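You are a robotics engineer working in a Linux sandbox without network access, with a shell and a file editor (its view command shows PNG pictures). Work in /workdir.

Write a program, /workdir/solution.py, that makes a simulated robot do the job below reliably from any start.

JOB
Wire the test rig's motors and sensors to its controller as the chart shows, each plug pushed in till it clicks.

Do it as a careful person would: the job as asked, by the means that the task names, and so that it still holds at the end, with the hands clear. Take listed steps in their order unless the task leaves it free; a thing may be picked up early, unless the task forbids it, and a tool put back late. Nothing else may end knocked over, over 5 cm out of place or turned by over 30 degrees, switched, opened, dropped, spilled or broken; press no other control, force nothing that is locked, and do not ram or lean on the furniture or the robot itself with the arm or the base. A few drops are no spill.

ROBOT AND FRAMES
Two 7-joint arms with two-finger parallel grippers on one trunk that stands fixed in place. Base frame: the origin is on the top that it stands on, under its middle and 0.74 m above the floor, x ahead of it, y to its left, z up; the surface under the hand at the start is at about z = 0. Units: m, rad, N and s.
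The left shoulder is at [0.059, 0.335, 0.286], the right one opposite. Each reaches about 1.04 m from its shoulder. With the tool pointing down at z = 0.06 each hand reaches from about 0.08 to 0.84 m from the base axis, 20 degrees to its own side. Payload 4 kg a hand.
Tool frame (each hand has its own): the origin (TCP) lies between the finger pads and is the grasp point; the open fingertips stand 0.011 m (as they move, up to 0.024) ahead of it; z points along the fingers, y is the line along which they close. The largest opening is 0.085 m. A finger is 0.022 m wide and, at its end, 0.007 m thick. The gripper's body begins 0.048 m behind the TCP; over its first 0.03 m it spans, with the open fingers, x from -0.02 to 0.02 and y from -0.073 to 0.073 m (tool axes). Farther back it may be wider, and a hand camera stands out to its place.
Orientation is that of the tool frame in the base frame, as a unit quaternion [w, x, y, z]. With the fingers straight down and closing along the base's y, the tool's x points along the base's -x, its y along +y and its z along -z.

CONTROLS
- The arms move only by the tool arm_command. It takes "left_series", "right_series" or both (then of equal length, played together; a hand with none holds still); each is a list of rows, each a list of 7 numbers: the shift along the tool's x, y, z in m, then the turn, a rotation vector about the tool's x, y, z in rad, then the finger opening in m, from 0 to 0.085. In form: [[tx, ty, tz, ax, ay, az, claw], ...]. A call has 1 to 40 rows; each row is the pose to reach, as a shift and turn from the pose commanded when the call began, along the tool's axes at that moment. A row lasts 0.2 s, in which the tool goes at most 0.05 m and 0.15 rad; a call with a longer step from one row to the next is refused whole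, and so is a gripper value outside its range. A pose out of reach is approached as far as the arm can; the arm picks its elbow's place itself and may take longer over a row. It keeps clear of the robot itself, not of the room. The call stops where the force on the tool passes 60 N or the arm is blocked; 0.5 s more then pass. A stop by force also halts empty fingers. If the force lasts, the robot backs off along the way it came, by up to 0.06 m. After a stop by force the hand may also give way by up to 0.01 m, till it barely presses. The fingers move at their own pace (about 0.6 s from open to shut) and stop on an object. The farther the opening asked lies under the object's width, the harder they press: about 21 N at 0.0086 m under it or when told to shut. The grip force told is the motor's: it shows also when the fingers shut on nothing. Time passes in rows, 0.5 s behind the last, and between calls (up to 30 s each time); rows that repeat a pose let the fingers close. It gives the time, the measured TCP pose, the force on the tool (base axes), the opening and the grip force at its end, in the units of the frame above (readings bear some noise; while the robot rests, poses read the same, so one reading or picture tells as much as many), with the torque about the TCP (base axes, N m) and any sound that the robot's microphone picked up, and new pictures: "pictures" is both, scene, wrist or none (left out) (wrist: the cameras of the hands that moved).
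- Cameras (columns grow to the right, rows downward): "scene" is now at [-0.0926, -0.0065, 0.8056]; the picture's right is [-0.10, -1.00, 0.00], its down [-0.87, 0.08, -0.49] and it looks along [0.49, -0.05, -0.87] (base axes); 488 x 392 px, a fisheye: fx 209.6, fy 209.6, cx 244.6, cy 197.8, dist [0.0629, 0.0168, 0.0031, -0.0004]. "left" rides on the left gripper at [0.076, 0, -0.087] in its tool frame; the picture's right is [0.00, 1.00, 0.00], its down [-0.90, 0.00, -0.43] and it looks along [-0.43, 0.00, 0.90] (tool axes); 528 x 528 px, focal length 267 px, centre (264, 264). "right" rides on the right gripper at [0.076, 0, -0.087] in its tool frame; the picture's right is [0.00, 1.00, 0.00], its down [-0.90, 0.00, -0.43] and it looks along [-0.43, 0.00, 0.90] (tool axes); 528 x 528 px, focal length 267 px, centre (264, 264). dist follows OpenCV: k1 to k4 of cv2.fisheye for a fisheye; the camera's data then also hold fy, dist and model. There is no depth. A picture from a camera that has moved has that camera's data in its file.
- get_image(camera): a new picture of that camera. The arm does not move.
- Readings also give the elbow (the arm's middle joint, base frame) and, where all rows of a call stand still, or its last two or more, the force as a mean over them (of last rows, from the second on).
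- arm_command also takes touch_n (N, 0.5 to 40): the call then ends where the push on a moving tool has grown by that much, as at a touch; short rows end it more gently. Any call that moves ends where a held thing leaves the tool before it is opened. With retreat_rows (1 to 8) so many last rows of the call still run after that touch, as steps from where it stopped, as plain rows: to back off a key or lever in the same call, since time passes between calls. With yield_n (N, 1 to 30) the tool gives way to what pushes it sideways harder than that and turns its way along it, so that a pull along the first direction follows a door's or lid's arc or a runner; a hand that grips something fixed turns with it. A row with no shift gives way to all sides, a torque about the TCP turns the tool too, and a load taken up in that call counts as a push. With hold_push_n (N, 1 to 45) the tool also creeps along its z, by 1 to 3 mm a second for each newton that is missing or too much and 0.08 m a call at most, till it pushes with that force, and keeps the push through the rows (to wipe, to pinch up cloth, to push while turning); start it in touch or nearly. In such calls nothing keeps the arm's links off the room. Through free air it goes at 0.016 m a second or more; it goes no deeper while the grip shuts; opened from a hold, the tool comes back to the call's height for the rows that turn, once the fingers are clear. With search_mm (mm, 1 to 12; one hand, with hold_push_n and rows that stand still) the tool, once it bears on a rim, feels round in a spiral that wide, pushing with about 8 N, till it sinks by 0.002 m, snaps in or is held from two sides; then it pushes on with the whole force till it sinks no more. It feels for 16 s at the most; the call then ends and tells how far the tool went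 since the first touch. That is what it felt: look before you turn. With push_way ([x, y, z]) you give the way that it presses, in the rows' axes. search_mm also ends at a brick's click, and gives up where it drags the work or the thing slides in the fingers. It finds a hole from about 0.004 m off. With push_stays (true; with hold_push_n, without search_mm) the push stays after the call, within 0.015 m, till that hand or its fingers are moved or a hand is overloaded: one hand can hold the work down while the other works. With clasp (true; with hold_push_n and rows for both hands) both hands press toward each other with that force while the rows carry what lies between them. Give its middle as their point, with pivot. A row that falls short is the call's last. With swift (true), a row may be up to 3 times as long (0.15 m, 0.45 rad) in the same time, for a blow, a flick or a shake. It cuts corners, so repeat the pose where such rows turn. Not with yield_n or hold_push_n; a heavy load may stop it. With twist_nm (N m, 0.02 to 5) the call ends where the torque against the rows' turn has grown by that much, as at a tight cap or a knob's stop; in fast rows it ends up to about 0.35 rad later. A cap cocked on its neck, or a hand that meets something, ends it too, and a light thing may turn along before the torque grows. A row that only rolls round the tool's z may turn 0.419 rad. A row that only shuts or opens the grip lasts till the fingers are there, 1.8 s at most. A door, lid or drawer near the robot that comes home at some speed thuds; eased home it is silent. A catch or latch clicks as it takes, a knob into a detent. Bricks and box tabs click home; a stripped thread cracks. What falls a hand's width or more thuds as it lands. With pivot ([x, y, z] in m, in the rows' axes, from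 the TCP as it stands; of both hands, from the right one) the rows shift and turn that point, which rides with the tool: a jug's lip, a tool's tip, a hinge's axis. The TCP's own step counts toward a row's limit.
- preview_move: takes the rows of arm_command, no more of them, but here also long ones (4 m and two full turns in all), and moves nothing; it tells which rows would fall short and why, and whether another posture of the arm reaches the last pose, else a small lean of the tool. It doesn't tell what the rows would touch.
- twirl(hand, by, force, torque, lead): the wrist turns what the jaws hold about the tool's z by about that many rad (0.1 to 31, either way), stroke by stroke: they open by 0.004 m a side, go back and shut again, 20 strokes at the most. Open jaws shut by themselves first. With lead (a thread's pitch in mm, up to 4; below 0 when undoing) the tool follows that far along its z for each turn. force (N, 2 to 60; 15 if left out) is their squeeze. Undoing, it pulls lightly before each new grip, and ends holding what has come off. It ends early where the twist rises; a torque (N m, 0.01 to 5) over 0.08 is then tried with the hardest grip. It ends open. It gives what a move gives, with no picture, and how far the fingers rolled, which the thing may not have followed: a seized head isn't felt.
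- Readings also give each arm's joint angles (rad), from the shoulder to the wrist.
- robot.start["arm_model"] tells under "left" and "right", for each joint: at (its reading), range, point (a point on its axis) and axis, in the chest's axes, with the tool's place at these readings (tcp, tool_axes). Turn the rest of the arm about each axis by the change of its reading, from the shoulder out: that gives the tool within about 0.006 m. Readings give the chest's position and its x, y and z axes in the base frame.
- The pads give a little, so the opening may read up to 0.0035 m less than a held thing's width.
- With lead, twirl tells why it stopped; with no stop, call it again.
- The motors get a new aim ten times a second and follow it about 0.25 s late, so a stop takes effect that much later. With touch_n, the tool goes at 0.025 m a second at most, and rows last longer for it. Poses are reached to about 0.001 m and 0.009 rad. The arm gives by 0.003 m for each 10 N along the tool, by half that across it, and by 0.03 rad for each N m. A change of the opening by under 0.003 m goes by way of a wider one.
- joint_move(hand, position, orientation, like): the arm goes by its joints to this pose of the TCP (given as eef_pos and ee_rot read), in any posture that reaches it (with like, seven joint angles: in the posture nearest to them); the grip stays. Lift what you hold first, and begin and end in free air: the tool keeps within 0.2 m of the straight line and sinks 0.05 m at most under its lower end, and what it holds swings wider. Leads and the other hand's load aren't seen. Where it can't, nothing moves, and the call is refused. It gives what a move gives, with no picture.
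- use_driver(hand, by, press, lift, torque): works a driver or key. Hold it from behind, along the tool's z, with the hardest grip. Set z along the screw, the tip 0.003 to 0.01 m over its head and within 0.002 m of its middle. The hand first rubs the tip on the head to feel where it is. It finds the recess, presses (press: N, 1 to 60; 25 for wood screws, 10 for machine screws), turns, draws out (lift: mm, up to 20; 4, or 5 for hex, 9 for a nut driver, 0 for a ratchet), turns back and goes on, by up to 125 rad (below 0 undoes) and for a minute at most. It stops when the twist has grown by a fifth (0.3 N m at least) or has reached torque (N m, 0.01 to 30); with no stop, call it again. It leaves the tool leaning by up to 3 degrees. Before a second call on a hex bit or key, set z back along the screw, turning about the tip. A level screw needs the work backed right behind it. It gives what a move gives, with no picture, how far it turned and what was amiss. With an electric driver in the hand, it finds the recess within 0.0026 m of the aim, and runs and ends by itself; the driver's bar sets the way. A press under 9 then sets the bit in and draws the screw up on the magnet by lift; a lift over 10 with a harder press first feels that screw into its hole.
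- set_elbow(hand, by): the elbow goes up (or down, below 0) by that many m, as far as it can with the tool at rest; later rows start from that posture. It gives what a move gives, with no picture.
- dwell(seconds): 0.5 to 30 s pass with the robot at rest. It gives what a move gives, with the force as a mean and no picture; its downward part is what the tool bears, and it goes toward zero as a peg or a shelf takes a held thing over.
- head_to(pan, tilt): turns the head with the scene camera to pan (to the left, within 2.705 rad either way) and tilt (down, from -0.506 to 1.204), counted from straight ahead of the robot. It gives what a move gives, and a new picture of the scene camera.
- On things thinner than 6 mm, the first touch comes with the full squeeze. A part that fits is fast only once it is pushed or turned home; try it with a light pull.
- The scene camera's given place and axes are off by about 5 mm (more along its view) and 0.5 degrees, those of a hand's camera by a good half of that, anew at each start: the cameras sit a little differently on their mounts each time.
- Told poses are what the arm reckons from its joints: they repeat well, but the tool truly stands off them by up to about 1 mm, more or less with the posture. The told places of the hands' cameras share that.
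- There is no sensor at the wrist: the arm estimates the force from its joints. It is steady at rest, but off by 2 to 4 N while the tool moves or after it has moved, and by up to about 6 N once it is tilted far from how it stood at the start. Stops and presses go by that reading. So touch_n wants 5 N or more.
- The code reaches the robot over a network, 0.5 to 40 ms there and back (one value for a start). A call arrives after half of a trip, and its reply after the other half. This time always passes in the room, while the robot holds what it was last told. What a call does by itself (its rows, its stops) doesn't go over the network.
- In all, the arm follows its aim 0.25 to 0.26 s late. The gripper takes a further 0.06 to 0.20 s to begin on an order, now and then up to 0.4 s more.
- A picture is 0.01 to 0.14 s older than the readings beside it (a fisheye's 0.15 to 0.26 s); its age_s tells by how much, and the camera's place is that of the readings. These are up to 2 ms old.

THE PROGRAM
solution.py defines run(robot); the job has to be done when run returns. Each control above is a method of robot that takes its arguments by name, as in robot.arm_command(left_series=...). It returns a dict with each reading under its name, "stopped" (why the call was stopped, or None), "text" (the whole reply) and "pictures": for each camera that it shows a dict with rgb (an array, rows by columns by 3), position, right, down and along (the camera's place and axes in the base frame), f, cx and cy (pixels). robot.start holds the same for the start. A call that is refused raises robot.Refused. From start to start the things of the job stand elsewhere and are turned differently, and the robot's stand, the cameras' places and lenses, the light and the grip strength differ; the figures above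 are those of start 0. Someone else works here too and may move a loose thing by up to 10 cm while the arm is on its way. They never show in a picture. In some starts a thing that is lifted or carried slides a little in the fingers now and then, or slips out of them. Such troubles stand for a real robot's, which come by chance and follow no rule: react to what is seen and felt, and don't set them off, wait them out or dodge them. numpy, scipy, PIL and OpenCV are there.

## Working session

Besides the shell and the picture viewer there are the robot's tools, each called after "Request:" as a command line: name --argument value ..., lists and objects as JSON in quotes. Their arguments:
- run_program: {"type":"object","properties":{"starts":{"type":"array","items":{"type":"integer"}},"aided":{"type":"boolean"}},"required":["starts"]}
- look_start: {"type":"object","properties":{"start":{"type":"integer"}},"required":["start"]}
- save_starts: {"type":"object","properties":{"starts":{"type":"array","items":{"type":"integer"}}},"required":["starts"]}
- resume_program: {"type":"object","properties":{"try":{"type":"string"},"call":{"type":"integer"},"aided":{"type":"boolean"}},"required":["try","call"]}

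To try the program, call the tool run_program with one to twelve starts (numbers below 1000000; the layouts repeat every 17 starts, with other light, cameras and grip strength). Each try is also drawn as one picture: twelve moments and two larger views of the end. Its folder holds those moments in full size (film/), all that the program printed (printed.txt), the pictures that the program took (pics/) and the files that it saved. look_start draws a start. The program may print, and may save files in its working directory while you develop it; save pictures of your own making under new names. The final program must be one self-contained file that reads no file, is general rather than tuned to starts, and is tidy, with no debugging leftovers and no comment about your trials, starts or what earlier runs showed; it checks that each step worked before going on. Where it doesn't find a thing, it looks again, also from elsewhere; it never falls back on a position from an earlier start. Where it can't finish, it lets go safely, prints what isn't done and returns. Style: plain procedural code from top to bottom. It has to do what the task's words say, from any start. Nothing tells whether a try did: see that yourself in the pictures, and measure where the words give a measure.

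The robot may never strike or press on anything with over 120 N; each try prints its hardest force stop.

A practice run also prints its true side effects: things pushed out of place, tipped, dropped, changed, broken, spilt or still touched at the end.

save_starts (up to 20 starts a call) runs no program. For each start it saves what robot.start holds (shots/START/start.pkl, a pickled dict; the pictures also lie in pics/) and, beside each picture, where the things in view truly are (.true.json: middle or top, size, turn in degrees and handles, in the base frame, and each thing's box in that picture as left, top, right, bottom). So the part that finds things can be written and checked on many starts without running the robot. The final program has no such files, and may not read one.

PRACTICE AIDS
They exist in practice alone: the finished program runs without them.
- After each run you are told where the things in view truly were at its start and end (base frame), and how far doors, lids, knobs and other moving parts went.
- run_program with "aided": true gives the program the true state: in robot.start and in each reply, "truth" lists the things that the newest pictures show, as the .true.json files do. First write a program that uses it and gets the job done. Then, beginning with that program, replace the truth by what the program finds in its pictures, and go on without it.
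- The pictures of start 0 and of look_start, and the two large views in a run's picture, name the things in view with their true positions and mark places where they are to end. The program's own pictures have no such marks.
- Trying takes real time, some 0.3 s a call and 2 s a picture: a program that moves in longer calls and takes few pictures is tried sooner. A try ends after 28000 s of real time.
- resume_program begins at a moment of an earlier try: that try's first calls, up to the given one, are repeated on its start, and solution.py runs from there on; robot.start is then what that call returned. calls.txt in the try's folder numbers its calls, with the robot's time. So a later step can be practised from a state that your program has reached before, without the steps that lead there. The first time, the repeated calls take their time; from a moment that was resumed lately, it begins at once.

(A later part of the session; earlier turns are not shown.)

```bash
cd /workdir && wc -l src/*.py && cat build.sh && cat src/a_motion.py src/b_camera.py
```

```text
  135 src/a_motion.py
   96 src/b_camera.py
  188 src/c_rig.py
  146 src/d_leads.py
   50 src/dev.py
  269 src/e_plan.py
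  595 src/f_skills.py
 1479 total
#!/bin/bash
# main.py = final form (no log lines); solution.py = with logs + recording harness. "./build.sh final" installs main.py.
cd /workdir
cat src/a_motion.py src/b_camera.py src/c_rig.py src/d_leads.py src/e_plan.py src/f_skills.py > tmp/full.py
grep -v '^ *log(' tmp/full.py > main.py
python -c "import main"
if [ "$1" = final ]; then cp main.py solution.py; else
(cat tmp/full.py; echo "_WATCH=('find_mount','turn_over','press_again')"; cat src/dev.py; [ -n "$1" ] && cat "$1") > solution.py
fi
python -c "import solution"
"""Wire a test rig's motors and sensors to its controller as the chart behind it shows."""
import cv2
import numpy as np
from scipy.ndimage import map_coordinates, maximum_filter, median_filter
from scipy.optimize import linear_sum_assignment
from scipy.sparse import csr_matrix
from scipy.sparse.csgraph import dijkstra
from scipy.spatial.transform import Rotation

HANDS = ("left", "right")
SIDE = {"left": 1.0, "right": -1.0}
OTHER = {"left": "right", "right": "left"}
UP = np.array([0.0, 0.0, 1.0])

# The hand, in m.
OPEN = 0.085
TIP = 0.0245
WRIST = 0.3095
CAMERA = np.array([0.076, 0.0, -0.087])
EDGE_BIAS = np.array([0.0011, 0.0, 0.0019])
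HAND_OUTLINE = np.array([[sx * x, sy * y, TIP - back] for sx in (-1, 1) for sy in (-1, 0, 1) for x, y, back in (
    (0.011, 0.019, 0.0), (0.011, 0.025, 0.01), (0.011, 0.032, 0.03), (0.018, 0.048, 0.042), (0.018, 0.054, 0.055),
    (0.018, 0.060, 0.07), (0.018, 0.067, 0.085), (0.04, 0.04, 0.10))]
    + [[x, y, -0.075] for x in (0.06, 0.08, 0.10) for y in (-0.03, 0.0, 0.03)])
WRIST_OUTLINE = np.array([[0.045 * np.cos(a), 0.045 * np.sin(a), z] for a in np.arange(8) * np.pi / 4 for z in (-0.15, -0.33)])
RELEASE_GAP = 0.021
POST_RADIUS = 0.055
GRIPS = {"body": {"ahead": -0.004, "z": 0.0038, "opening": 0.023, "holds": (0.011, 0.0162)},
         "boot": {"ahead": -0.026, "z": 0.0035, "opening": 0.014, "holds": (0.002, 0.009)},
         "cable": {"ahead": 0.0, "z": 0.0006, "opening": 0.013, "holds": (0.0005, 0.0045)}}
PITCHES = (0.08, 0.0, 0.18, 0.3, 0.42)
ROLLS = (0.0, 0.1, -0.1, 0.22, -0.22, 0.33, -0.33, 0.42, -0.42)
CARRY_Z = 0.07
STAND_OFF = 0.036

# The rig and its leads, in m.
RIG_LENGTH = 0.62
RIG_HEIGHT = 0.072
BOARD_HEIGHT = 0.025
SOCKET_Z = 0.036
BODY = np.array([0.024, 0.015, 0.013])
NOSE = 0.0125
NOSE_HEIGHT = 0.0072
BOOT = 0.010
BOOT_RADIUS = 0.004
CABLE = 0.403
NO_WAY = 12.0

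state = {}


# ---------------------------------------------------------------- moving

def heading(yaw):
    return np.array([np.cos(yaw), np.sin(yaw), 0.0])


def leftward(yaw):
    return heading(yaw + np.pi / 2)


def wrap(angle):
    return (angle + np.pi) % (2 * np.pi) - np.pi


def tool(yaw=0.0, pitch=0.0, roll=0.0):
    """Tool axes: fingers down, camera behind them as seen along yaw, tips swung ahead by pitch."""
    return Rotation.from_euler("ZYX", [yaw, -pitch, roll]).as_matrix() @ np.diag([-1.0, 1.0, -1.0])


def pose(hand):
    w, x, y, z = state["last"][hand + "_ee_rot"]
    return np.array(state["last"][hand + "_eef_pos"], float), Rotation.from_quat([x, y, z, w]).as_matrix()


def gap(hand):
    return state["last"][hand + "_finger_gap"]


def row(hand, start, position, axes):
    shift = start[1].T @ (position - start[0])
    turn = Rotation.from_matrix(start[1].T @ axes).as_rotvec()
    return [float(v) for v in (*shift, *turn, state["grip"][hand])]


def heard(sound):
    return sound in str(state["last"].get("heard"))


def command(hand, rows, **options):
    """Play rows on one arm, listening for a plug that pops out of its socket."""
    state["last"] = state["robot"].arm_command(**{hand + "_series": rows}, **options)
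    state["popped"] = state["popped"] or heard("pop")


def move(hand, waypoints, step=0.04, grip=None, rest=0, **options):
    """Go through (position, axes) waypoints by step m a row. Tell whether nothing stopped the hand."""
    if grip is not None:
        state["grip"][hand] = grip
    path, (p0, r0) = [], pose(hand)
    for p1, r1 in waypoints:
        turn = Rotation.from_matrix(r0.T @ r1).as_rotvec()
        n = int(np.ceil(max(1, np.linalg.norm(p1 - p0) / step, np.linalg.norm(turn) / min(0.13, 5 * step))))
        for t in np.arange(1, n + 1) / n:
            path.append((p0 + t * (p1 - p0), r0 @ Rotation.from_rotvec(t * turn).as_matrix()))
        p0, r0 = np.asarray(p1, float), r1
    path += path[-1:] * rest
    for first in range(0, len(path), 40):
        start = pose(hand)
        if first and np.linalg.norm(start[0] - path[first - 1][0]) > 0.008:
            return False
        command(hand, [row(hand, start, p, r) for p, r in path[first:first + 40]], **options)
        if state["last"]["stopped"]:
            return False
    return np.linalg.norm(pose(hand)[0] - p0) < 0.008


def settle(hand, position, axes, tolerance=0.0006):
    """Work off what friction in the joints has left of a move."""
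    for _ in range(3):
        p, r = pose(hand)
        if np.linalg.norm(position - p) < tolerance and Rotation.from_matrix(r.T @ axes).magnitude() < 0.012:
            return
        move(hand, [(position, axes)], step=0.01)


def set_grip(hand, opening):
    move(hand, [pose(hand)], grip=opening)


def swing(hand, position, axes, like):
    x, y, z, w = Rotation.from_matrix(axes).as_quat()
    state["last"] = state["robot"].joint_move(hand=hand, position=[float(v) for v in position],
                                              orientation=[float(v) for v in (w, x, y, z)], like=like)


# ---------------------------------------------------------------- cameras

def project(view, points):
    """Pixel (column, row) of points, with pixel middles at whole numbers."""
    local = (np.asarray(points, float) - view["position"]) @ view["axes"].T
    return view["f"] * local[..., :2] / np.maximum(local[..., 2:], 1e-3) + view["centre"]


def at_height(view, points, z):
    """Slide points along their sight lines to the height z."""
    rays = np.asarray(points, float) - view["position"]
    return view["position"] + rays * ((z - view["position"][2]) / rays[..., 2])[..., None]


def sample(view, points):
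    """Colours seen at a 2-D array of points, and whether each lies in the picture short of the fingertips."""
    pixels = project(view, points).astype(np.float32)
    colours = cv2.remap(view["rgb"], pixels[..., 0], pixels[..., 1], cv2.INTER_LINEAR)
    free = (pixels.min(-1) >= 0) & (pixels[..., 0] <= view["rgb"].shape[1] - 1) & (pixels[..., 1] < view["tip_row"])
    return colours, free


def grid(origin, first, first_steps, second, second_steps):
    return origin + first_steps[:, None, None] * first + second_steps[None, :, None] * second


def look(hand):
    """Take a picture with a hand's camera, and place the camera by the hand's pose."""
    picture = state["robot"].get_image(camera=hand)["pictures"][hand]
    position, axes = pose(hand)
    view = {"rgb": picture["rgb"].astype(np.float32), "f": picture["f"],
            "centre": np.array([picture["cx"], picture["cy"]]) - 0.5,
            "axes": np.array([picture["right"], picture["down"], picture["along"]], float),
            "position": position + axes @ state["mount"][hand], "tcp": position, "tool": axes}
    ahead = TIP - (TIP - 0.011) * (gap(hand) / OPEN) ** 2
    view["tip_row"] = project(view, position + axes @ [0.011, 0.0, ahead])[1] - 3
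    return view


def find_mount(views):
    """The camera's place on the hand, from the edges of the open fingers in its pictures."""
    light = np.max([view["rgb"].mean(2) for view in views], 0)
    light = cv2.GaussianBlur(np.minimum(light, np.median(light[:250])), (0, 0), 0.7)
    edge, outward = [], []
    for side in (-1, 1):
        for t in np.linspace(0, 1, 10):
            edge += [[-0.011, side * OPEN / 2, -0.018 + 0.026 * t], [-0.009 + 0.016 * t, side * OPEN / 2, 0.011],
                     [0.011, side * (OPEN / 2 + 0.002 + 0.005 * t), 0.011]]
            outward += [[0, -side, 0], [0, -side, 0], [0, 0, 1]]
    edge, outward = np.array(edge), np.array(outward, float)
    camera = dict(views[0], position=np.zeros(3), axes=views[0]["axes"] @ views[0]["tool"])
    mount = CAMERA + EDGE_BIAS
    for step, n, width in ((0.001, 8, 0.0012), (0.0003, 4, 0.0006), (0.0001, 4, 0.0005)):
        trials = mount + step * (np.indices([2 * n + 1] * 3).reshape(3, -1).T - n)
        out, inside = (project(camera, edge + s * width * outward - trials[:, None]).T[::-1] for s in (1, -1))
        contrast = map_coordinates(light, out, order=1) - map_coordinates(light, inside, order=1)
        mount = trials[np.sqrt(np.clip(contrast, 0, None)).sum(0).argmax()]
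    return mount - EDGE_BIAS


def hidden_by_posts(view, points):
    """Whether the posts that the arms stand on hide these points."""
    rays = (points - view["position"])[..., :2]
    hidden = np.zeros(points.shape[:-1], bool)
    for shoulder in state["shoulder"].values():
        post = (shoulder - view["position"])[:2]
        nearest = np.clip(rays @ post / (np.sum(rays ** 2, -1) + 1e-9), 0, 1)[..., None] * rays
        hidden |= np.linalg.norm(nearest - post, axis=-1) < POST_RADIUS
    return hidden


def table_map(view, middle, half, cell, z, yaw=0.0):
    """A patch of the table from above: how dark and how blue each cell is against the bare table."""
    steps = [np.arange(-round(h / cell), round(h / cell) + 1) * cell for h in half]
    points = grid(np.array([middle[0], middle[1], z]), heading(yaw), steps[0], leftward(yaw), steps[1])
    colours, seen = sample(view, points)
    colours, seen, on_table = colours + 2.0, seen & ~hidden_by_posts(view, points), ~hidden_by_rig(view, points)
    open_table = seen & on_table
    ground = np.median(colours[open_table if open_table.any() else ~open_table], 0)
    small = (max(2, int(half[1] / 0.003)), max(2, int(half[0] / 0.003)))
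    for spread, low, high in ((0.07, 0.6, 1.4), (0.045, 0.8, 1.2), (0.035, 0.88, 1.12)):
        ratio = colours / ground
        light = ratio.mean(2)
        bare = open_table & (light > low) & (light < high) & (np.ptp(ratio, axis=2) < spread * light + 0.02)
        weighted = np.dstack([colours, np.ones_like(light)]) * bare[..., None]
        weighted = cv2.resize(weighted.astype(np.float32), small, interpolation=cv2.INTER_AREA)
        weighted = cv2.GaussianBlur(weighted, (0, 0), 2.0) + 0.01 * cv2.GaussianBlur(weighted, (0, 0), 10)
        weighted = cv2.resize(weighted, light.shape[::-1])
        ground = (weighted[..., :3] + 1e-6 * ground) / (weighted[..., 3:] + 1e-6)
    ratio = (colours / ground).astype(np.float32)
    light = ratio.mean(2)
    return {"view": view, "points": points, "cell": cell, "yaw": yaw, "unseen": on_table & ~seen, "open": open_table,
            "light": np.where(seen, light, 1), "dark": np.clip((0.78 - light) / 0.38, 0, 1) * seen,
            "blue": np.clip(ratio[..., 2] - ratio[..., 0], -0.08, 0.25) * seen}
```

```bash
cd /workdir && cat src/f_skills.py
```

```text
# ---------------------------------------------------------------- handling

def park_pose(hand):
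    return np.array([0.55, 0.24 * SIDE[hand], 0.58]), tool(0.0, 0.7)


def rise(hand, z):
    position, axes = pose(hand)
    return [(position + (z - position[2]) * UP, axes)] if position[2] < z else []


def park(hand):
    if np.linalg.norm(pose(hand)[0] - park_pose(hand)[0]) > 0.02:
        move(hand, rise(hand, 0.17) + [(np.array([0.36, 0.05 * SIDE[hand], 0.36]), tool(0.0, 0.2)), park_pose(hand)])


def bring(hand, position, axes, grip=None):
    """Take an empty hand to a pose by way of the free air over the table, the other hand out of the way."""
    park(OTHER[hand])
    path = rise(hand, 0.17) if np.linalg.norm((pose(hand)[0] - position)[:2]) > 0.04 else []
    if path and grip == OPEN:
        move(hand, path)
        path = []
    if position[2] < 0.17 and (path or pose(hand)[0][2] > 0.165):
        path.append((position + (0.17 - position[2]) * UP, axes))
    return move(hand, path + [(position, axes)], grip=grip, rest=1)


def would_reach(hand, poses):
    start = pose(hand)
    try:
        reply = state["robot"].preview_move(**{hand + "_series": [row(hand, start, *each) for each in poses]})
    except state["robot"].Refused:
        return False
    return "fall short" not in reply["text"]


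def hover_pose(thing, pitch, roll):
    position, axes = grasp_pose(thing, pitch, roll)
    return position + 0.065 * UP + (0.008 - GRIPS[grip_of(thing)]["ahead"]) * heading(thing["yaw"]), axes


def choose_plan(scene, tasks):
    """The cheapest plan that the arm can carry out, or None."""
    plans = [plan for task in tasks for plan in options(scene, task)]
    for _ in range(40):
        plan = min(plans, key=lambda each: each["cost"], default=None)
        if plan is None or plan["cost"] == np.inf:
            break
        hand, held, pitch, roll = plan["hand"], plan["held"], plan["pitch"], plan["roll"]
        if plan["action"] == "insert":
            ends = [carrying_pose(seat(plan["socket"], short), pitch) for short in (STAND_OFF, -0.004)]
        elif "spot" in plan:
            ends = [grasp_pose(moved_along(held, plan["plug"], plan["spot"]), pitch, roll)]
        else:
            cost, plan["spot"] = clear_spot(scene, plan)
            plan["cost"] += 0.4 * cost
            continue
        position, axes = hover_pose(held, pitch, roll)
        park(OTHER[hand])
        if would_reach(hand, [(position + 0.08 * UP, axes), (position, axes), grasp_pose(held, pitch, roll),
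                              (position, axes), (ends[0][0] + 0.04 * UP, ends[0][1])] + ends):
            return plan
        log("no reach", plan["action"], hand, held, pitch, roll, state["robot"].last_text)
        plan["cost"] = np.inf
    return None


def look_closely(hand, thing, pitch, roll):
    """Hover over a plug or a spot of cable and find it anew; None if it has gone or is hemmed in."""
    if not bring(hand, *hover_pose(thing, pitch, roll), GRIPS[grip_of(thing)]["opening"]):
        return None
    patch = table_map(look(hand), beside(thing, -0.03), (0.09, 0.09), 0.0008, BODY[2] / 2, thing["yaw"])
    plugs = find_plugs(patch)
    if grip_of(thing) == "cable":
        along, across = np.linspace(-0.012, 0.012, 9), np.linspace(-0.0012, 0.0012, 3)
        trials = [dict(thing, at=beside(thing, 0.0, left), yaw=thing["yaw"] + turn)
                  for left in np.arange(-0.006, 0.0061, 0.0005) for turn in np.arange(-0.3, 0.31, 0.06)]
        darkness = [read_map(patch, 1 - patch["light"], beside(trial, *np.meshgrid(along, across))).mean() for trial in trials]
        found = trials[int(np.argmax(darkness))] if max(darkness) > 0.35 else None
    else:
        found = min((dict(thing, **plug) for plug in plugs if np.linalg.norm(plug["at"] - thing["at"]) < 0.014
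                     and abs(wrap(plug["yaw"] - thing["yaw"])) < 0.35),
                    key=lambda plug: np.linalg.norm(plug["at"] - thing["at"]), default=None)
    log("close look", found, None if found is None else crowding(patch, plugs, found))
    if found is None or (crowding(patch, plugs, found) >= 1 and state["stuck"] < 4):
        return None
    return found


def let_go(hand, opening):
    set_grip(hand, opening)
    position, axes = pose(hand)
    move(hand, [(position + 0.02 * UP, axes)], step=0.01)
    move(hand, rise(hand, 0.12), step=0.03)


def close_on(hand, position, axes):
    """Come down on a grasp pose and shut the fingers. Tell whether the hand got there."""
    move(hand, [(position + 0.05 * UP, axes), (position + 0.018 * UP, axes)], step=0.015)
    settle(hand, position + 0.018 * UP, axes, 0.0008)
    if not move(hand, [(position, axes)], step=0.005, touch_n=9) and pose(hand)[0][2] > position[2] + 0.002:
        move(hand, rise(hand, 0.12), step=0.02)
        return False
    set_grip(hand, 0.0)
    return True


def take(hand, thing, pitch, roll):
    """Close the fingers on a plug or a spot of cable. Give it as last seen, or None if it isn't held."""
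    grip, thing = GRIPS[grip_of(thing)], look_closely(hand, thing, pitch, roll)
    if thing is None or not close_on(hand, *grasp_pose(thing, pitch, roll)):
        return None
    log("gap", gap(hand), "tips", (pose(hand)[0] + TIP * pose(hand)[1][:, 2])[2])
    if not grip["holds"][0] < gap(hand) < grip["holds"][1] + 0.006 * abs(roll):
        let_go(hand, grip["opening"])
        return None
    return thing


def resting_height(droop):
    """Height of a plug's middle when it lies on the table with its nose down by this angle."""
    return np.maximum(BODY[2] / 2 * np.cos(droop) + BODY[0] / 2 * abs(np.sin(droop)),
                      NOSE_HEIGHT / 2 * np.cos(droop) + (BODY[0] / 2 + NOSE) * np.sin(droop))


def fit_hold(view, hold, on_table):
    """Correct how a plug sits in the hand, along it and in its droop, by its edges as seen between the fingers."""
    along, droop = (each.reshape(-1, 1) for each in np.meshgrid(np.arange(-45, 46) * 0.0002, np.arange(-14, 28) * 0.02))
    nose = np.cos(droop) * hold["nose"] - np.sin(droop) * hold["top"]
    top = np.cos(droop) * hold["top"] + np.sin(droop) * hold["nose"]
    raised = (resting_height(droop) - BODY[2] / 2) * on_table
    middle = hold["middle"] + along * hold["nose"] + raised * (hold["top"] - 1.3 * hold["nose"])
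    image = np.log(view["rgb"] + 10)
    score = -(1.5 if on_table else 3.0) * abs(droop[:, 0]) - 40 * abs(along[:, 0])
    front, high = BODY[0] / 2 - 0.0003, BODY[2] / 2 - 0.0003
    for ahead, up, inner, outer in ((BODY[0] / 2 + NOSE, NOSE_HEIGHT / 2, 0.0005, 0.004), (front, high, 0.0005, 0.005),
                                    (-front, high, 0.0005, 0.005), (-front, -high, 0.005, 0.006),
                                    (-BODY[0] / 2, BOOT_RADIUS, 0.0, 0.001)):
        across = np.outer([-1, 1], np.linspace(inner, outer, 5)).reshape(-1, 1) * [0, 1, 0]
        points = view["tcp"] + ((middle + ahead * nose + up * top)[:, None] + across) @ view["tool"].T
        columns, rows = np.moveaxis(project(view, points).astype(np.float32), -1, 0)
        step = (cv2.remap(image, columns, rows + 1.2, cv2.INTER_LINEAR)
                - cv2.remap(image, columns, rows - 1.2, cv2.INTER_LINEAR)).mean(1)
        if up == BOOT_RADIUS:
            weight, edge = 2.0, np.clip(step.mean(1), 0, None)
        else:
            weight, edge = 1.0, np.linalg.norm(step, axis=1) / np.sqrt(3) + 2 * np.ptp(step, axis=1)
        score = score + weight * edge / (edge + 0.25)
    best = score.argmax()
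    log("hold fit", along[best, 0] * 1000, droop[best, 0], score[best])
    return {"middle": middle[best], "nose": nose[best], "top": top[best]}


def hold_of(hand, plug, on_table=True):
    """How a plug that has just been gripped sits in the hand, in the tool's axes."""
    position, axes = pose(hand)
    nose, top = axes.T @ heading(plug["yaw"]) * [1, 0, 1], axes.T @ UP * [1, 0, 1]
    nose, top = nose / np.linalg.norm(nose), top / np.linalg.norm(top)
    middle = axes.T @ (plug["at"] - position) * [1, 0, 1]
    height = plug["at"][2] + 0.002 * abs(axes[2, 1])
    middle = middle + top * (height - (position + axes @ middle)[2]) / (axes @ top)[2]
    return fit_hold(look(hand), {"middle": middle, "nose": nose, "top": top}, on_table)


def holding_pose(hold, plug, nose_up=0.0):
    """The hand's pose that brings the held plug to this place."""
    axes = Rotation.from_euler("ZY", [plug["yaw"], -nose_up]).as_matrix() @ np.array([hold["nose"], [0, 1, 0], hold["top"]])
    return plug["at"] - axes @ hold["middle"], axes


def lift_path(hand, thing, z):
    """Up from the table and back along the cable; from beside the rig, first out in front of it."""
    position, axes = pose(hand)
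    ahead = rig_coordinates(thing["at"])[0]
    out = max(0.0, ahead + 0.075) * -heading(state["rig"]["yaw"])
    back = -heading(thing["yaw"]) * (0.015 if grip_of(thing) == "body" else 0.03)
    path = [(position + 0.012 * UP if grip_of(thing) == "body" else position + 0.004 * UP + back, axes)]
    if ahead > -0.025:
        path.append((position + 0.018 * UP + out, axes))
    return path + [(position + out + back + (z - thing["at"][2]) * UP, axes)]


def carry(hand, path):
    """Carry a lead along a path. If it snags, give it slack again. Tell whether it arrived, still held."""
    start, width = pose(hand)[0], gap(hand)
    if move(hand, path, step=0.012, touch_n=10) and gap(hand) > 0.6 * width:
        return True
    position, axes = pose(hand)
    back = (start - position) * [1, 1, 0]
    log("carry stopped", position, gap(hand), np.array(state["last"][hand + "_ft_force"]))
    move(hand, [(position + back * min(1.0, 0.03 / (np.linalg.norm(back) + 1e-6)), axes)], step=0.01, touch_n=10)
    return False


def put_down(hand, position, axes, opening):
    """Lower what the hand holds to a pose on the table, and let go."""
    move(hand, [(position + 0.02 * UP, axes), (position + 0.0015 * UP, axes)], step=0.005, touch_n=9)
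    let_go(hand, opening)


def put_back(hand, taken):
    """Return a held plug to where it was taken, or as far toward there as its lead allows."""
    position, axes = pose(hand)
    outward = -heading(state["rig"]["yaw"])
    if gap(hand) > 0.0015:
        away = position + np.clip(rig_coordinates(position)[0] + 0.065, 0.0, 0.05) * outward
        above = taken[0] + np.clip(rig_coordinates(taken[0])[0] + 0.075, 0.0, 0.05) * outward + 0.05 * UP
        if position[2] > taken[0][2] + 0.02:
            move(hand, [(away, axes)], step=0.005, touch_n=14)
            carry(hand, rise(hand, CARRY_Z + 0.02) + [(above, taken[1])])
        position, axes = pose(hand)
        put_down(hand, position * [1, 1, 0] + taken[0][2] * UP, axes, GRIPS["body"]["opening"])
    else:
        let_go(hand, GRIPS["body"]["opening"])


def holds_plug(hand):
    return gap(hand) > GRIPS["body"]["holds"][0]


def on_its_side(hand):
    return gap(hand) < (BODY[1] + BODY[2]) / 2


def turn_over(hand, spot):
    """Roll a held plug that lay on its side, so that it comes to lie flat."""
    for roll in (-0.95, 0.95) if state["stuck"] % 2 else (0.95, -0.95):
        axes = tool(spot["yaw"], 0.0, roll)
        position = beside(spot, 0.0, 0.0, 0.026) - TIP * axes[:, 2]
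        path = [(position + 0.03 * UP, axes), (position, axes)]
        if within_reach(hand, position, axes) and clear_of_rig(position, axes) and would_reach(hand, path):
            move(hand, path, step=0.012, touch_n=12)
            let_go(hand, GRIPS["body"]["opening"])
            return True
    return False


def shift(plan, held):
    """Lay the held plug on a clear spot."""
    hand, by = plan["hand"], grip_of(held)
    position, axes = grasp_pose(moved_along(held, plan["plug"], plan["spot"]), plan["pitch"], plan["roll"])
    z, table_z = 0.02 if by == "cable" else 0.03, pose(hand)[0][2]
    arrived = carry(hand, lift_path(hand, held, z) + [(position + z * UP, axes)])
    if not arrived:
        position, axes = pose(hand)[0] * [1, 1, 0] + table_z * UP, pose(hand)[1]
    else:
        plan["plug"].update(plan["spot"])
    if not (arrived and by == "body" and on_its_side(hand) and turn_over(hand, plan["spot"])):
        put_down(hand, position, axes, GRIPS[by]["opening"])
    return arrived


def socket_ahead(view, socket):
    """The middle of the socket that shows between the fingers, or None."""
    colours, _, points = face_patch(view, socket["left"], 0.024, SOCKET_Z - 0.022, SOCKET_Z + 0.022)
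    contrast, solid = socket_response(colours)
    offset = points - rig_point(0, socket["left"], SOCKET_Z)
    near = (abs(offset @ leftward(state["rig"]["yaw"])) < 0.009) & (abs(offset[..., 2]) < 0.009)
    best = np.unravel_index(np.argmax(np.where(near, contrast + solid, -9)), contrast.shape)
    return at_height(view, points[best], SOCKET_Z) if solid[best] > 0.0 else None


def short_of(hand, hold, socket):
    """How far the held plug still has to go to its seat."""
    return (holding_pose(hold, seat(socket))[0] - pose(hand)[0]) @ heading(state["rig"]["yaw"])


def press(hand, hold, socket, beyond):
    """A short press past the seat and back to it, too brief to shove the rig. Tell whether the latch clicked."""
    position, axes = pose(hand)
    way, short = heading(state["rig"]["yaw"]), short_of(hand, hold, socket)
    steps = (short + beyond, short + beyond, short - 0.002)
    command(hand, [row(hand, (position, axes), position + step * way, axes) for step in steps])
    log("press", beyond, short * 1000, short_of(hand, hold, socket) * 1000, heard("snap"))
    return heard("snap")


def push_in(hand, hold, socket):
    """Enter the held plug gently, feeling for the socket if it meets the rim, and press it home."""
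    before = holding_pose(hold, seat(socket, NOSE + 0.005))
    move(hand, [before], step=0.005)
    settle(hand, *before)
    entered = move(hand, [holding_pose(hold, seat(socket, 0.0065))], step=0.002, touch_n=8)
    log("entry", entered, short_of(hand, hold, socket) * 1000, np.array(state["last"][hand + "_ft_force"]))
    for beyond in (0.006, 0.009, 0.012):
        if holds_plug(hand) and not heard("snap") and (not entered or short_of(hand, hold, socket) > NOSE - 0.002):
            command(hand, [row(hand, pose(hand), *pose(hand))] * 3, hold_push_n=8, search_mm=4,
                    push_way=[float(v) for v in hold["nose"]])
            log("search", short_of(hand, hold, socket) * 1000)
        if heard("snap"):
            return True
        if short_of(hand, hold, socket) > NOSE - 0.002 or not holds_plug(hand):
            return False
        if press(hand, hold, socket, beyond):
            return True
        entered = False
    return False


def fit_to_insert(hand, hold, socket):
    """Whether the plug, held like this, can be seated before the fingers meet the rig."""
    position, axes = holding_pose(hold, seat(socket))
    fingers = position + np.array([[-0.011, 0.0, TIP], [-0.011, 0.0, -0.015]]) @ axes.T
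    return (not on_its_side(hand) and rig_coordinates(fingers)[0].max() < -0.001
            and would_reach(hand, [holding_pose(hold, seat(socket, short)) for short in (STAND_OFF, -0.004)]))


def aim(hand, hold, socket):
    """With the held plug before its socket, find the socket and the plug's hold anew. Give that hold."""
    position, axes = pose(hand)
    for back in (0.0, 0.012):
        move(hand, [(position - back * heading(state["rig"]["yaw"]) + 0.5 * back * UP, axes)], step=0.01)
        view = look(hand)
        mouth = socket_ahead(view, socket)
        log("mouth", None if mouth is None else (np.array(rig_coordinates(mouth))[:2] - [0, socket["left"]]) * 1000)
        if mouth is not None:
            track_rig(socket, mouth)
            break
    now = fit_hold(view, hold, False)
    slid = np.linalg.norm(now["middle"] - hold["middle"]) + 0.02 * np.linalg.norm(now["nose"] - hold["nose"])
    return now if slid > 0.002 else hold


def insert(plan, plug, hold):
    """Carry the held plug to its socket and push it in till it clicks."""
    hand, socket, taken = plan["hand"], plan["socket"], pose(plan["hand"])
    position, axes = holding_pose(hold, seat(socket, STAND_OFF))
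    arrived = (carry(hand, lift_path(hand, plug, CARRY_Z))
               and carry(hand, [(position + (CARRY_Z - SOCKET_Z) * UP, axes), (position, axes)]))
    log("gap", gap(hand))
    socket["filled"] = arrived and push_in(hand, aim(hand, hold, socket), socket)
    log("END", socket["filled"])
    if socket["filled"]:
        let_go(hand, RELEASE_GAP)
    else:
        lost = arrived and not holds_plug(hand)
        put_back(hand, taken)
        if lost and not any(each is socket for each, _ in empty_sockets([socket["left"]])):
            socket["filled"] = press_again(socket)
    return socket["filled"]


def carry_out(scene, plan, first_grip=True):
    """Take the plan's plug and insert or shift it. Give the step that failed, or None."""
    hand = plan["hand"]
    held = take(hand, plan["held"], plan["pitch"], plan["roll"])
    if held is None:
        return grip_of(plan["held"])
    if plan["action"] == "insert":
        hold = hold_of(hand, held)
        if fit_to_insert(hand, hold, plan["socket"]):
            return None if insert(plan, held, hold) else "insert"
        droop = np.arctan2(hold["nose"][2], -hold["nose"][0]) - plan["pitch"]
        log("unfit hold", droop)
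        if first_grip and droop > 0.05 and can_take(hand, held, plan["pitch"] - droop, plan["roll"]):
            let_go(hand, GRIPS["body"]["opening"])
            return carry_out(scene, dict(plan, pitch=plan["pitch"] - droop), False)
        plan.update(action="shift", spot=clear_spot(scene, plan)[1])
        if plan["spot"] is None:
            let_go(hand, GRIPS["body"]["opening"])
            return "body"
    return None if shift(plan, held) else "shift"


def press_again(socket):
    """Grip a plug that stands in its socket and press it once more. Tell whether it clicked."""
    for hand, pitch in ((hand, pitch) for pitch in PITCHES for hand in HANDS if can_insert(hand, socket, pitch)):
        position, axes = carrying_pose(seat(socket, 0.003), pitch)
        if bring(hand, position + 0.06 * UP, axes, RELEASE_GAP) and close_on(hand, position, axes):
            clicked = gap(hand) > 0.014 and press(hand, hold_of(hand, seat(socket, 0.003), False), socket, 0.007)
            let_go(hand, RELEASE_GAP)
            return clicked
    return False


# ---------------------------------------------------------------- the job

def flip_wrist(hand):
    """Turn a wrist over, so that the hand can swing to either end of a lead, and park it."""
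    for elbow in (-0.8, -0.4, -1.2):
        for x, y, z in ((0.45, 0.22, 0.42), (0.38, 0.12, 0.45), (0.50, 0.30, 0.50), (0.42, 0.30, 0.38), (0.52, 0.16, 0.46)):
            try:
                swing(hand, [x, y * SIDE[hand], z], tool(), [0.0, 0.3, elbow, 1.3, -2.9, -1.6, -0.5])
            except state["robot"].Refused:
                continue
            move(hand, [park_pose(hand)], rest=1)
            joints = state["last"][hand + "_joint angles"]
            if joints[2] < 0.3 and joints[5] < 0:
                return
    move(hand, [park_pose(hand)], rest=1)


def ready_hands():
    """Bring both arms into their working posture, and find each camera's mount."""
    for hand in sorted(HANDS, key=lambda each: -SIDE[each] * pose(each)[0][1]):
        move(hand, [(np.array([0.42, 0.24 * SIDE[hand], 0.42]), tool())], grip=OPEN)
    for hand in HANDS:
        first = look(hand)
        flip_wrist(hand)
        state["mount"][hand] = find_mount([first, look(hand)])


def view_from(position, axes):
    """A picture from a pose, by the hand that reaches it, the one that is at work if it can."""
    for hand in sorted(HANDS, key=lambda each: round(pose(each)[0][2], 1) + 0.01 * SIDE[each] * position[1]):
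        if within_reach(hand, position, axes) and bring(hand, position, axes, OPEN):
            return [look(hand)]
    return []


def find_rig():
    for x, y, z in ((0.21, 0.02, 0.42), (0.21, 0.15, 0.46), (0.21, -0.15, 0.46), (0.30, 0.0, 0.50)):
        for view in view_from(np.array([x, y, z]), tool()):
            state["rig"] = find_board(view)
            if state["rig"]:
                return True
    return False


def views_of_sockets(lefts):
    return [view for left in lefts for view in view_from(rig_point(-0.05, left, 0.13), tool(state["rig"]["yaw"], 0.35))]


def read_job():
    """Find the rig's sockets and pair them as the chart shows, looking from more places till both agree."""
    charts, views = [], []
    for lefts, ahead, pitch in (((0.18, 0.0, -0.18), 0.12, 0.5), ((0.24, 0.08, -0.08, -0.24), 0.10, 0.65),
                                ((0.13, -0.13), 0.16, 0.4)):
        if not find_rig():
            continue
        charts += [read_chart(view) for view in view_from(rig_point(ahead, 0, 0.36), tool(state["rig"]["yaw"], pitch))]
        views += views_of_sockets(lefts)
        state["sockets"] = [dict(socket, filled=False, known=[]) for socket in read_sockets(views)]
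        state["pairs"] = max((pair_up(state["sockets"], chart) for chart in charts), key=len, default=[])
        if state["pairs"]:
            return True
    return False


def empty_sockets(lefts):
    """Look at the sockets from close by. Give those that are empty, each with where it was seen."""
    found = []
    for view in views_of_sockets(lefts):
        for seen in see_sockets(view):
            ahead, left, _ = rig_coordinates(seen["at"])
            socket = min(state["sockets"], key=lambda each: abs(each["left"] - left))
            if np.hypot(ahead, left - socket["left"]) < 0.012:
                log("empty", socket["left"], socket["filled"], ahead, left - socket["left"])
                found.append((socket, seen["at"]))
    return found


def inspect_sockets():
    """Note which sockets are empty, and correct the rig's place by them. After a pop, find the plug that gave."""
    popped, state["popped"] = state["popped"], False
    for socket, mouth in empty_sockets((0.18, 0.0, -0.18)):
        popped = popped and not socket["filled"]
        socket["filled"] = False
        track_rig(socket, mouth)
    for socket in state["sockets"]:
        if popped and socket["filled"]:
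            popped = not press_again(socket)


def rig_has_moved(view):
    """Whether the rig stands elsewhere than it was last seen. If so, take its new place."""
    board = find_board(view)
    if board is None:
        return False
    ends = board["middle"] + np.outer([-0.5, 0.5], RIG_LENGTH * leftward(board["yaw"]))
    ahead, left, _ = rig_coordinates(ends)
    log("board", ahead * 1000, left.mean() * 1000)
    if abs(ahead).max() < 0.01 and abs(left.mean()) < 0.01:
        return False
    state["rig"] = board
    return True


def survey_table():
    """Look down on the table, from more places till all loose plugs show."""
    scenes = []
    for ahead, left, z in ((-0.135, 0, 0.35), (-0.12, 0, 0.47), (-0.135, 0.15, 0.37), (-0.135, -0.15, 0.37)):
        position = rig_point(ahead, left, z)
        position[0] = max(position[0], 0.19)
        for view in view_from(position, tool()):
            if not scenes and rig_has_moved(view):
                inspect_sockets()
            patch = table_map(view, rig_point(-0.14, 0, 0), (0.23, 0.52), 0.0015, BODY[2] / 2)
            seated = [seat(socket)["at"] for socket in state["sockets"] if socket["filled"]]
            plugs = [plug for plug in find_plugs(patch)
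                     if all(np.linalg.norm(at_height(view, plug["at"], SOCKET_Z) - at) > 0.014 for at in seated)]
            loose = len(state["sockets"]) - len(seated)
            log("survey", len(plugs), "of", loose)
            scenes.append({"patch": patch, "plugs": plugs[:loose], "missing": len(plugs) < loose})
            if len(plugs) >= loose:
                return scenes[-1]
    return max(scenes, key=lambda scene: len(scene["plugs"]), default=None)


def lift_rig_off(plug):
    """If the rig's end stands on this plug's cable, lift that end and set it down just behind the cable."""
    ahead, left, _ = rig_coordinates(beside(plug, -np.linspace(0.02, 0.15, 27)))
    under = ahead[(abs(left) < RIG_LENGTH / 2) & (ahead > 0.002)]
    side = np.sign(left[0])
    if not len(under) or abs(rig_coordinates(plug["at"])[1]) < RIG_LENGTH / 2:
        return False
    last, inner = [socket["left"] for socket in sorted(state["sockets"], key=lambda each: -side * each["left"])[:2]]
    back, yaw, opening = min(under[0] + 0.018, 0.08), state["rig"]["yaw"], 0.78 * abs(last - inner)
    position, axes = rig_point(0.035, last, RIG_HEIGHT + 0.002), tool(yaw)
    log("lift rig", back, opening)
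    for hand in sorted(HANDS, key=lambda each: -side * SIDE[each]):
        if within_reach(hand, position, axes) and bring(hand, position + 0.06 * UP, axes, opening):
            if close_on(hand, position, axes) and gap(hand) > 0.6 * opening:
                end = position + back * heading(yaw), tool(yaw - side * back / RIG_LENGTH)
                log("rig gap", gap(hand))
                move(hand, [(position + 0.014 * UP, axes), (end[0] + 0.014 * UP, end[1]), end], step=0.003, rest=1)
            let_go(hand, opening)
            return True
    return False


def prepare():
    """Read the job, and see to it that the rig stands on none of the leads."""
    for _ in range(3):
        if not read_job():
            return False
        scene = survey_table()
        if scene is None or not any(lift_rig_off(plug) for plug in scene["plugs"]):
            break
    return True


def all_filled():
    return all(socket["filled"] for socket in state["sockets"])


def wire():
    """Insert or shift one plug after another, till all sockets are seen to be filled or nothing helps."""
    for _ in range(80):
        if state["popped"] or all_filled():
            inspect_sockets()
        if all_filled() or state["stuck"] > 15:
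            return
        scene = survey_table()
        plan = scene and choose_plan(scene, list_tasks(scene))
        if plan is None:
            log("NO PLAN")
            state["stuck"] += 3
            continue
        log("PLAN", plan["action"], plan["hand"], plan["held"], "p", plan["pitch"], "r", plan["roll"], "socket", plan["socket"]["left"], "cost", plan["cost"], plan["certain"], plan.get("spot"))
        (plan["anchor"] or plan["socket"])["known"] = plan["known"]
        failed = carry_out(scene, plan)
        state.update(stuck=state["stuck"] + 1, doubts=state["doubts"] + (not plan["certain"]))
        if failed:
            state["failures"].append((plan["held"]["at"], failed))
        elif plan["socket"]["filled"]:
            state.update(stuck=0, doubts=0)
            if plan["anchor"]:
                plan["anchor"]["known"] = plan["socket"]["known"] = []


def clear_hands():
    """Set down whatever a hand still holds, and park both hands."""
    for hand in HANDS:
        if state["grip"][hand] == 0.0:
            position, axes = pose(hand)
            put_down(hand, position * [1, 1, 0] + (TIP + GRIPS["body"]["z"]) * UP, axes, RELEASE_GAP)
        park(hand)


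def report():
    if not state["pairs"]:
        print("Not done: the rig's sockets and the chart could not be read.")
    for number, pair in enumerate(state["pairs"], 1):
        if not all(socket["filled"] for socket in pair):
            print(f"Not done: the lead for row {number} of the chart is not plugged in at both ends.")


def run(robot):
    chest = np.array(robot.start["chest position"], float)
    state.clear()
    state.update(robot=robot, last=robot.start, grip={hand: OPEN for hand in HANDS}, mount={hand: CAMERA for hand in HANDS},
                 shoulder={hand: chest + [0.06, 0.333 * SIDE[hand], 0.0] for hand in HANDS},
                 sockets=[], pairs=[], failures=[], doubts=0, stuck=0, popped=False)
    try:
        ready_hands()
        if prepare():
            wire()
    except robot.Refused as refusal:
        print("Stopped, as the robot refused a call:", refusal)
    clear_hands()
    report()
```

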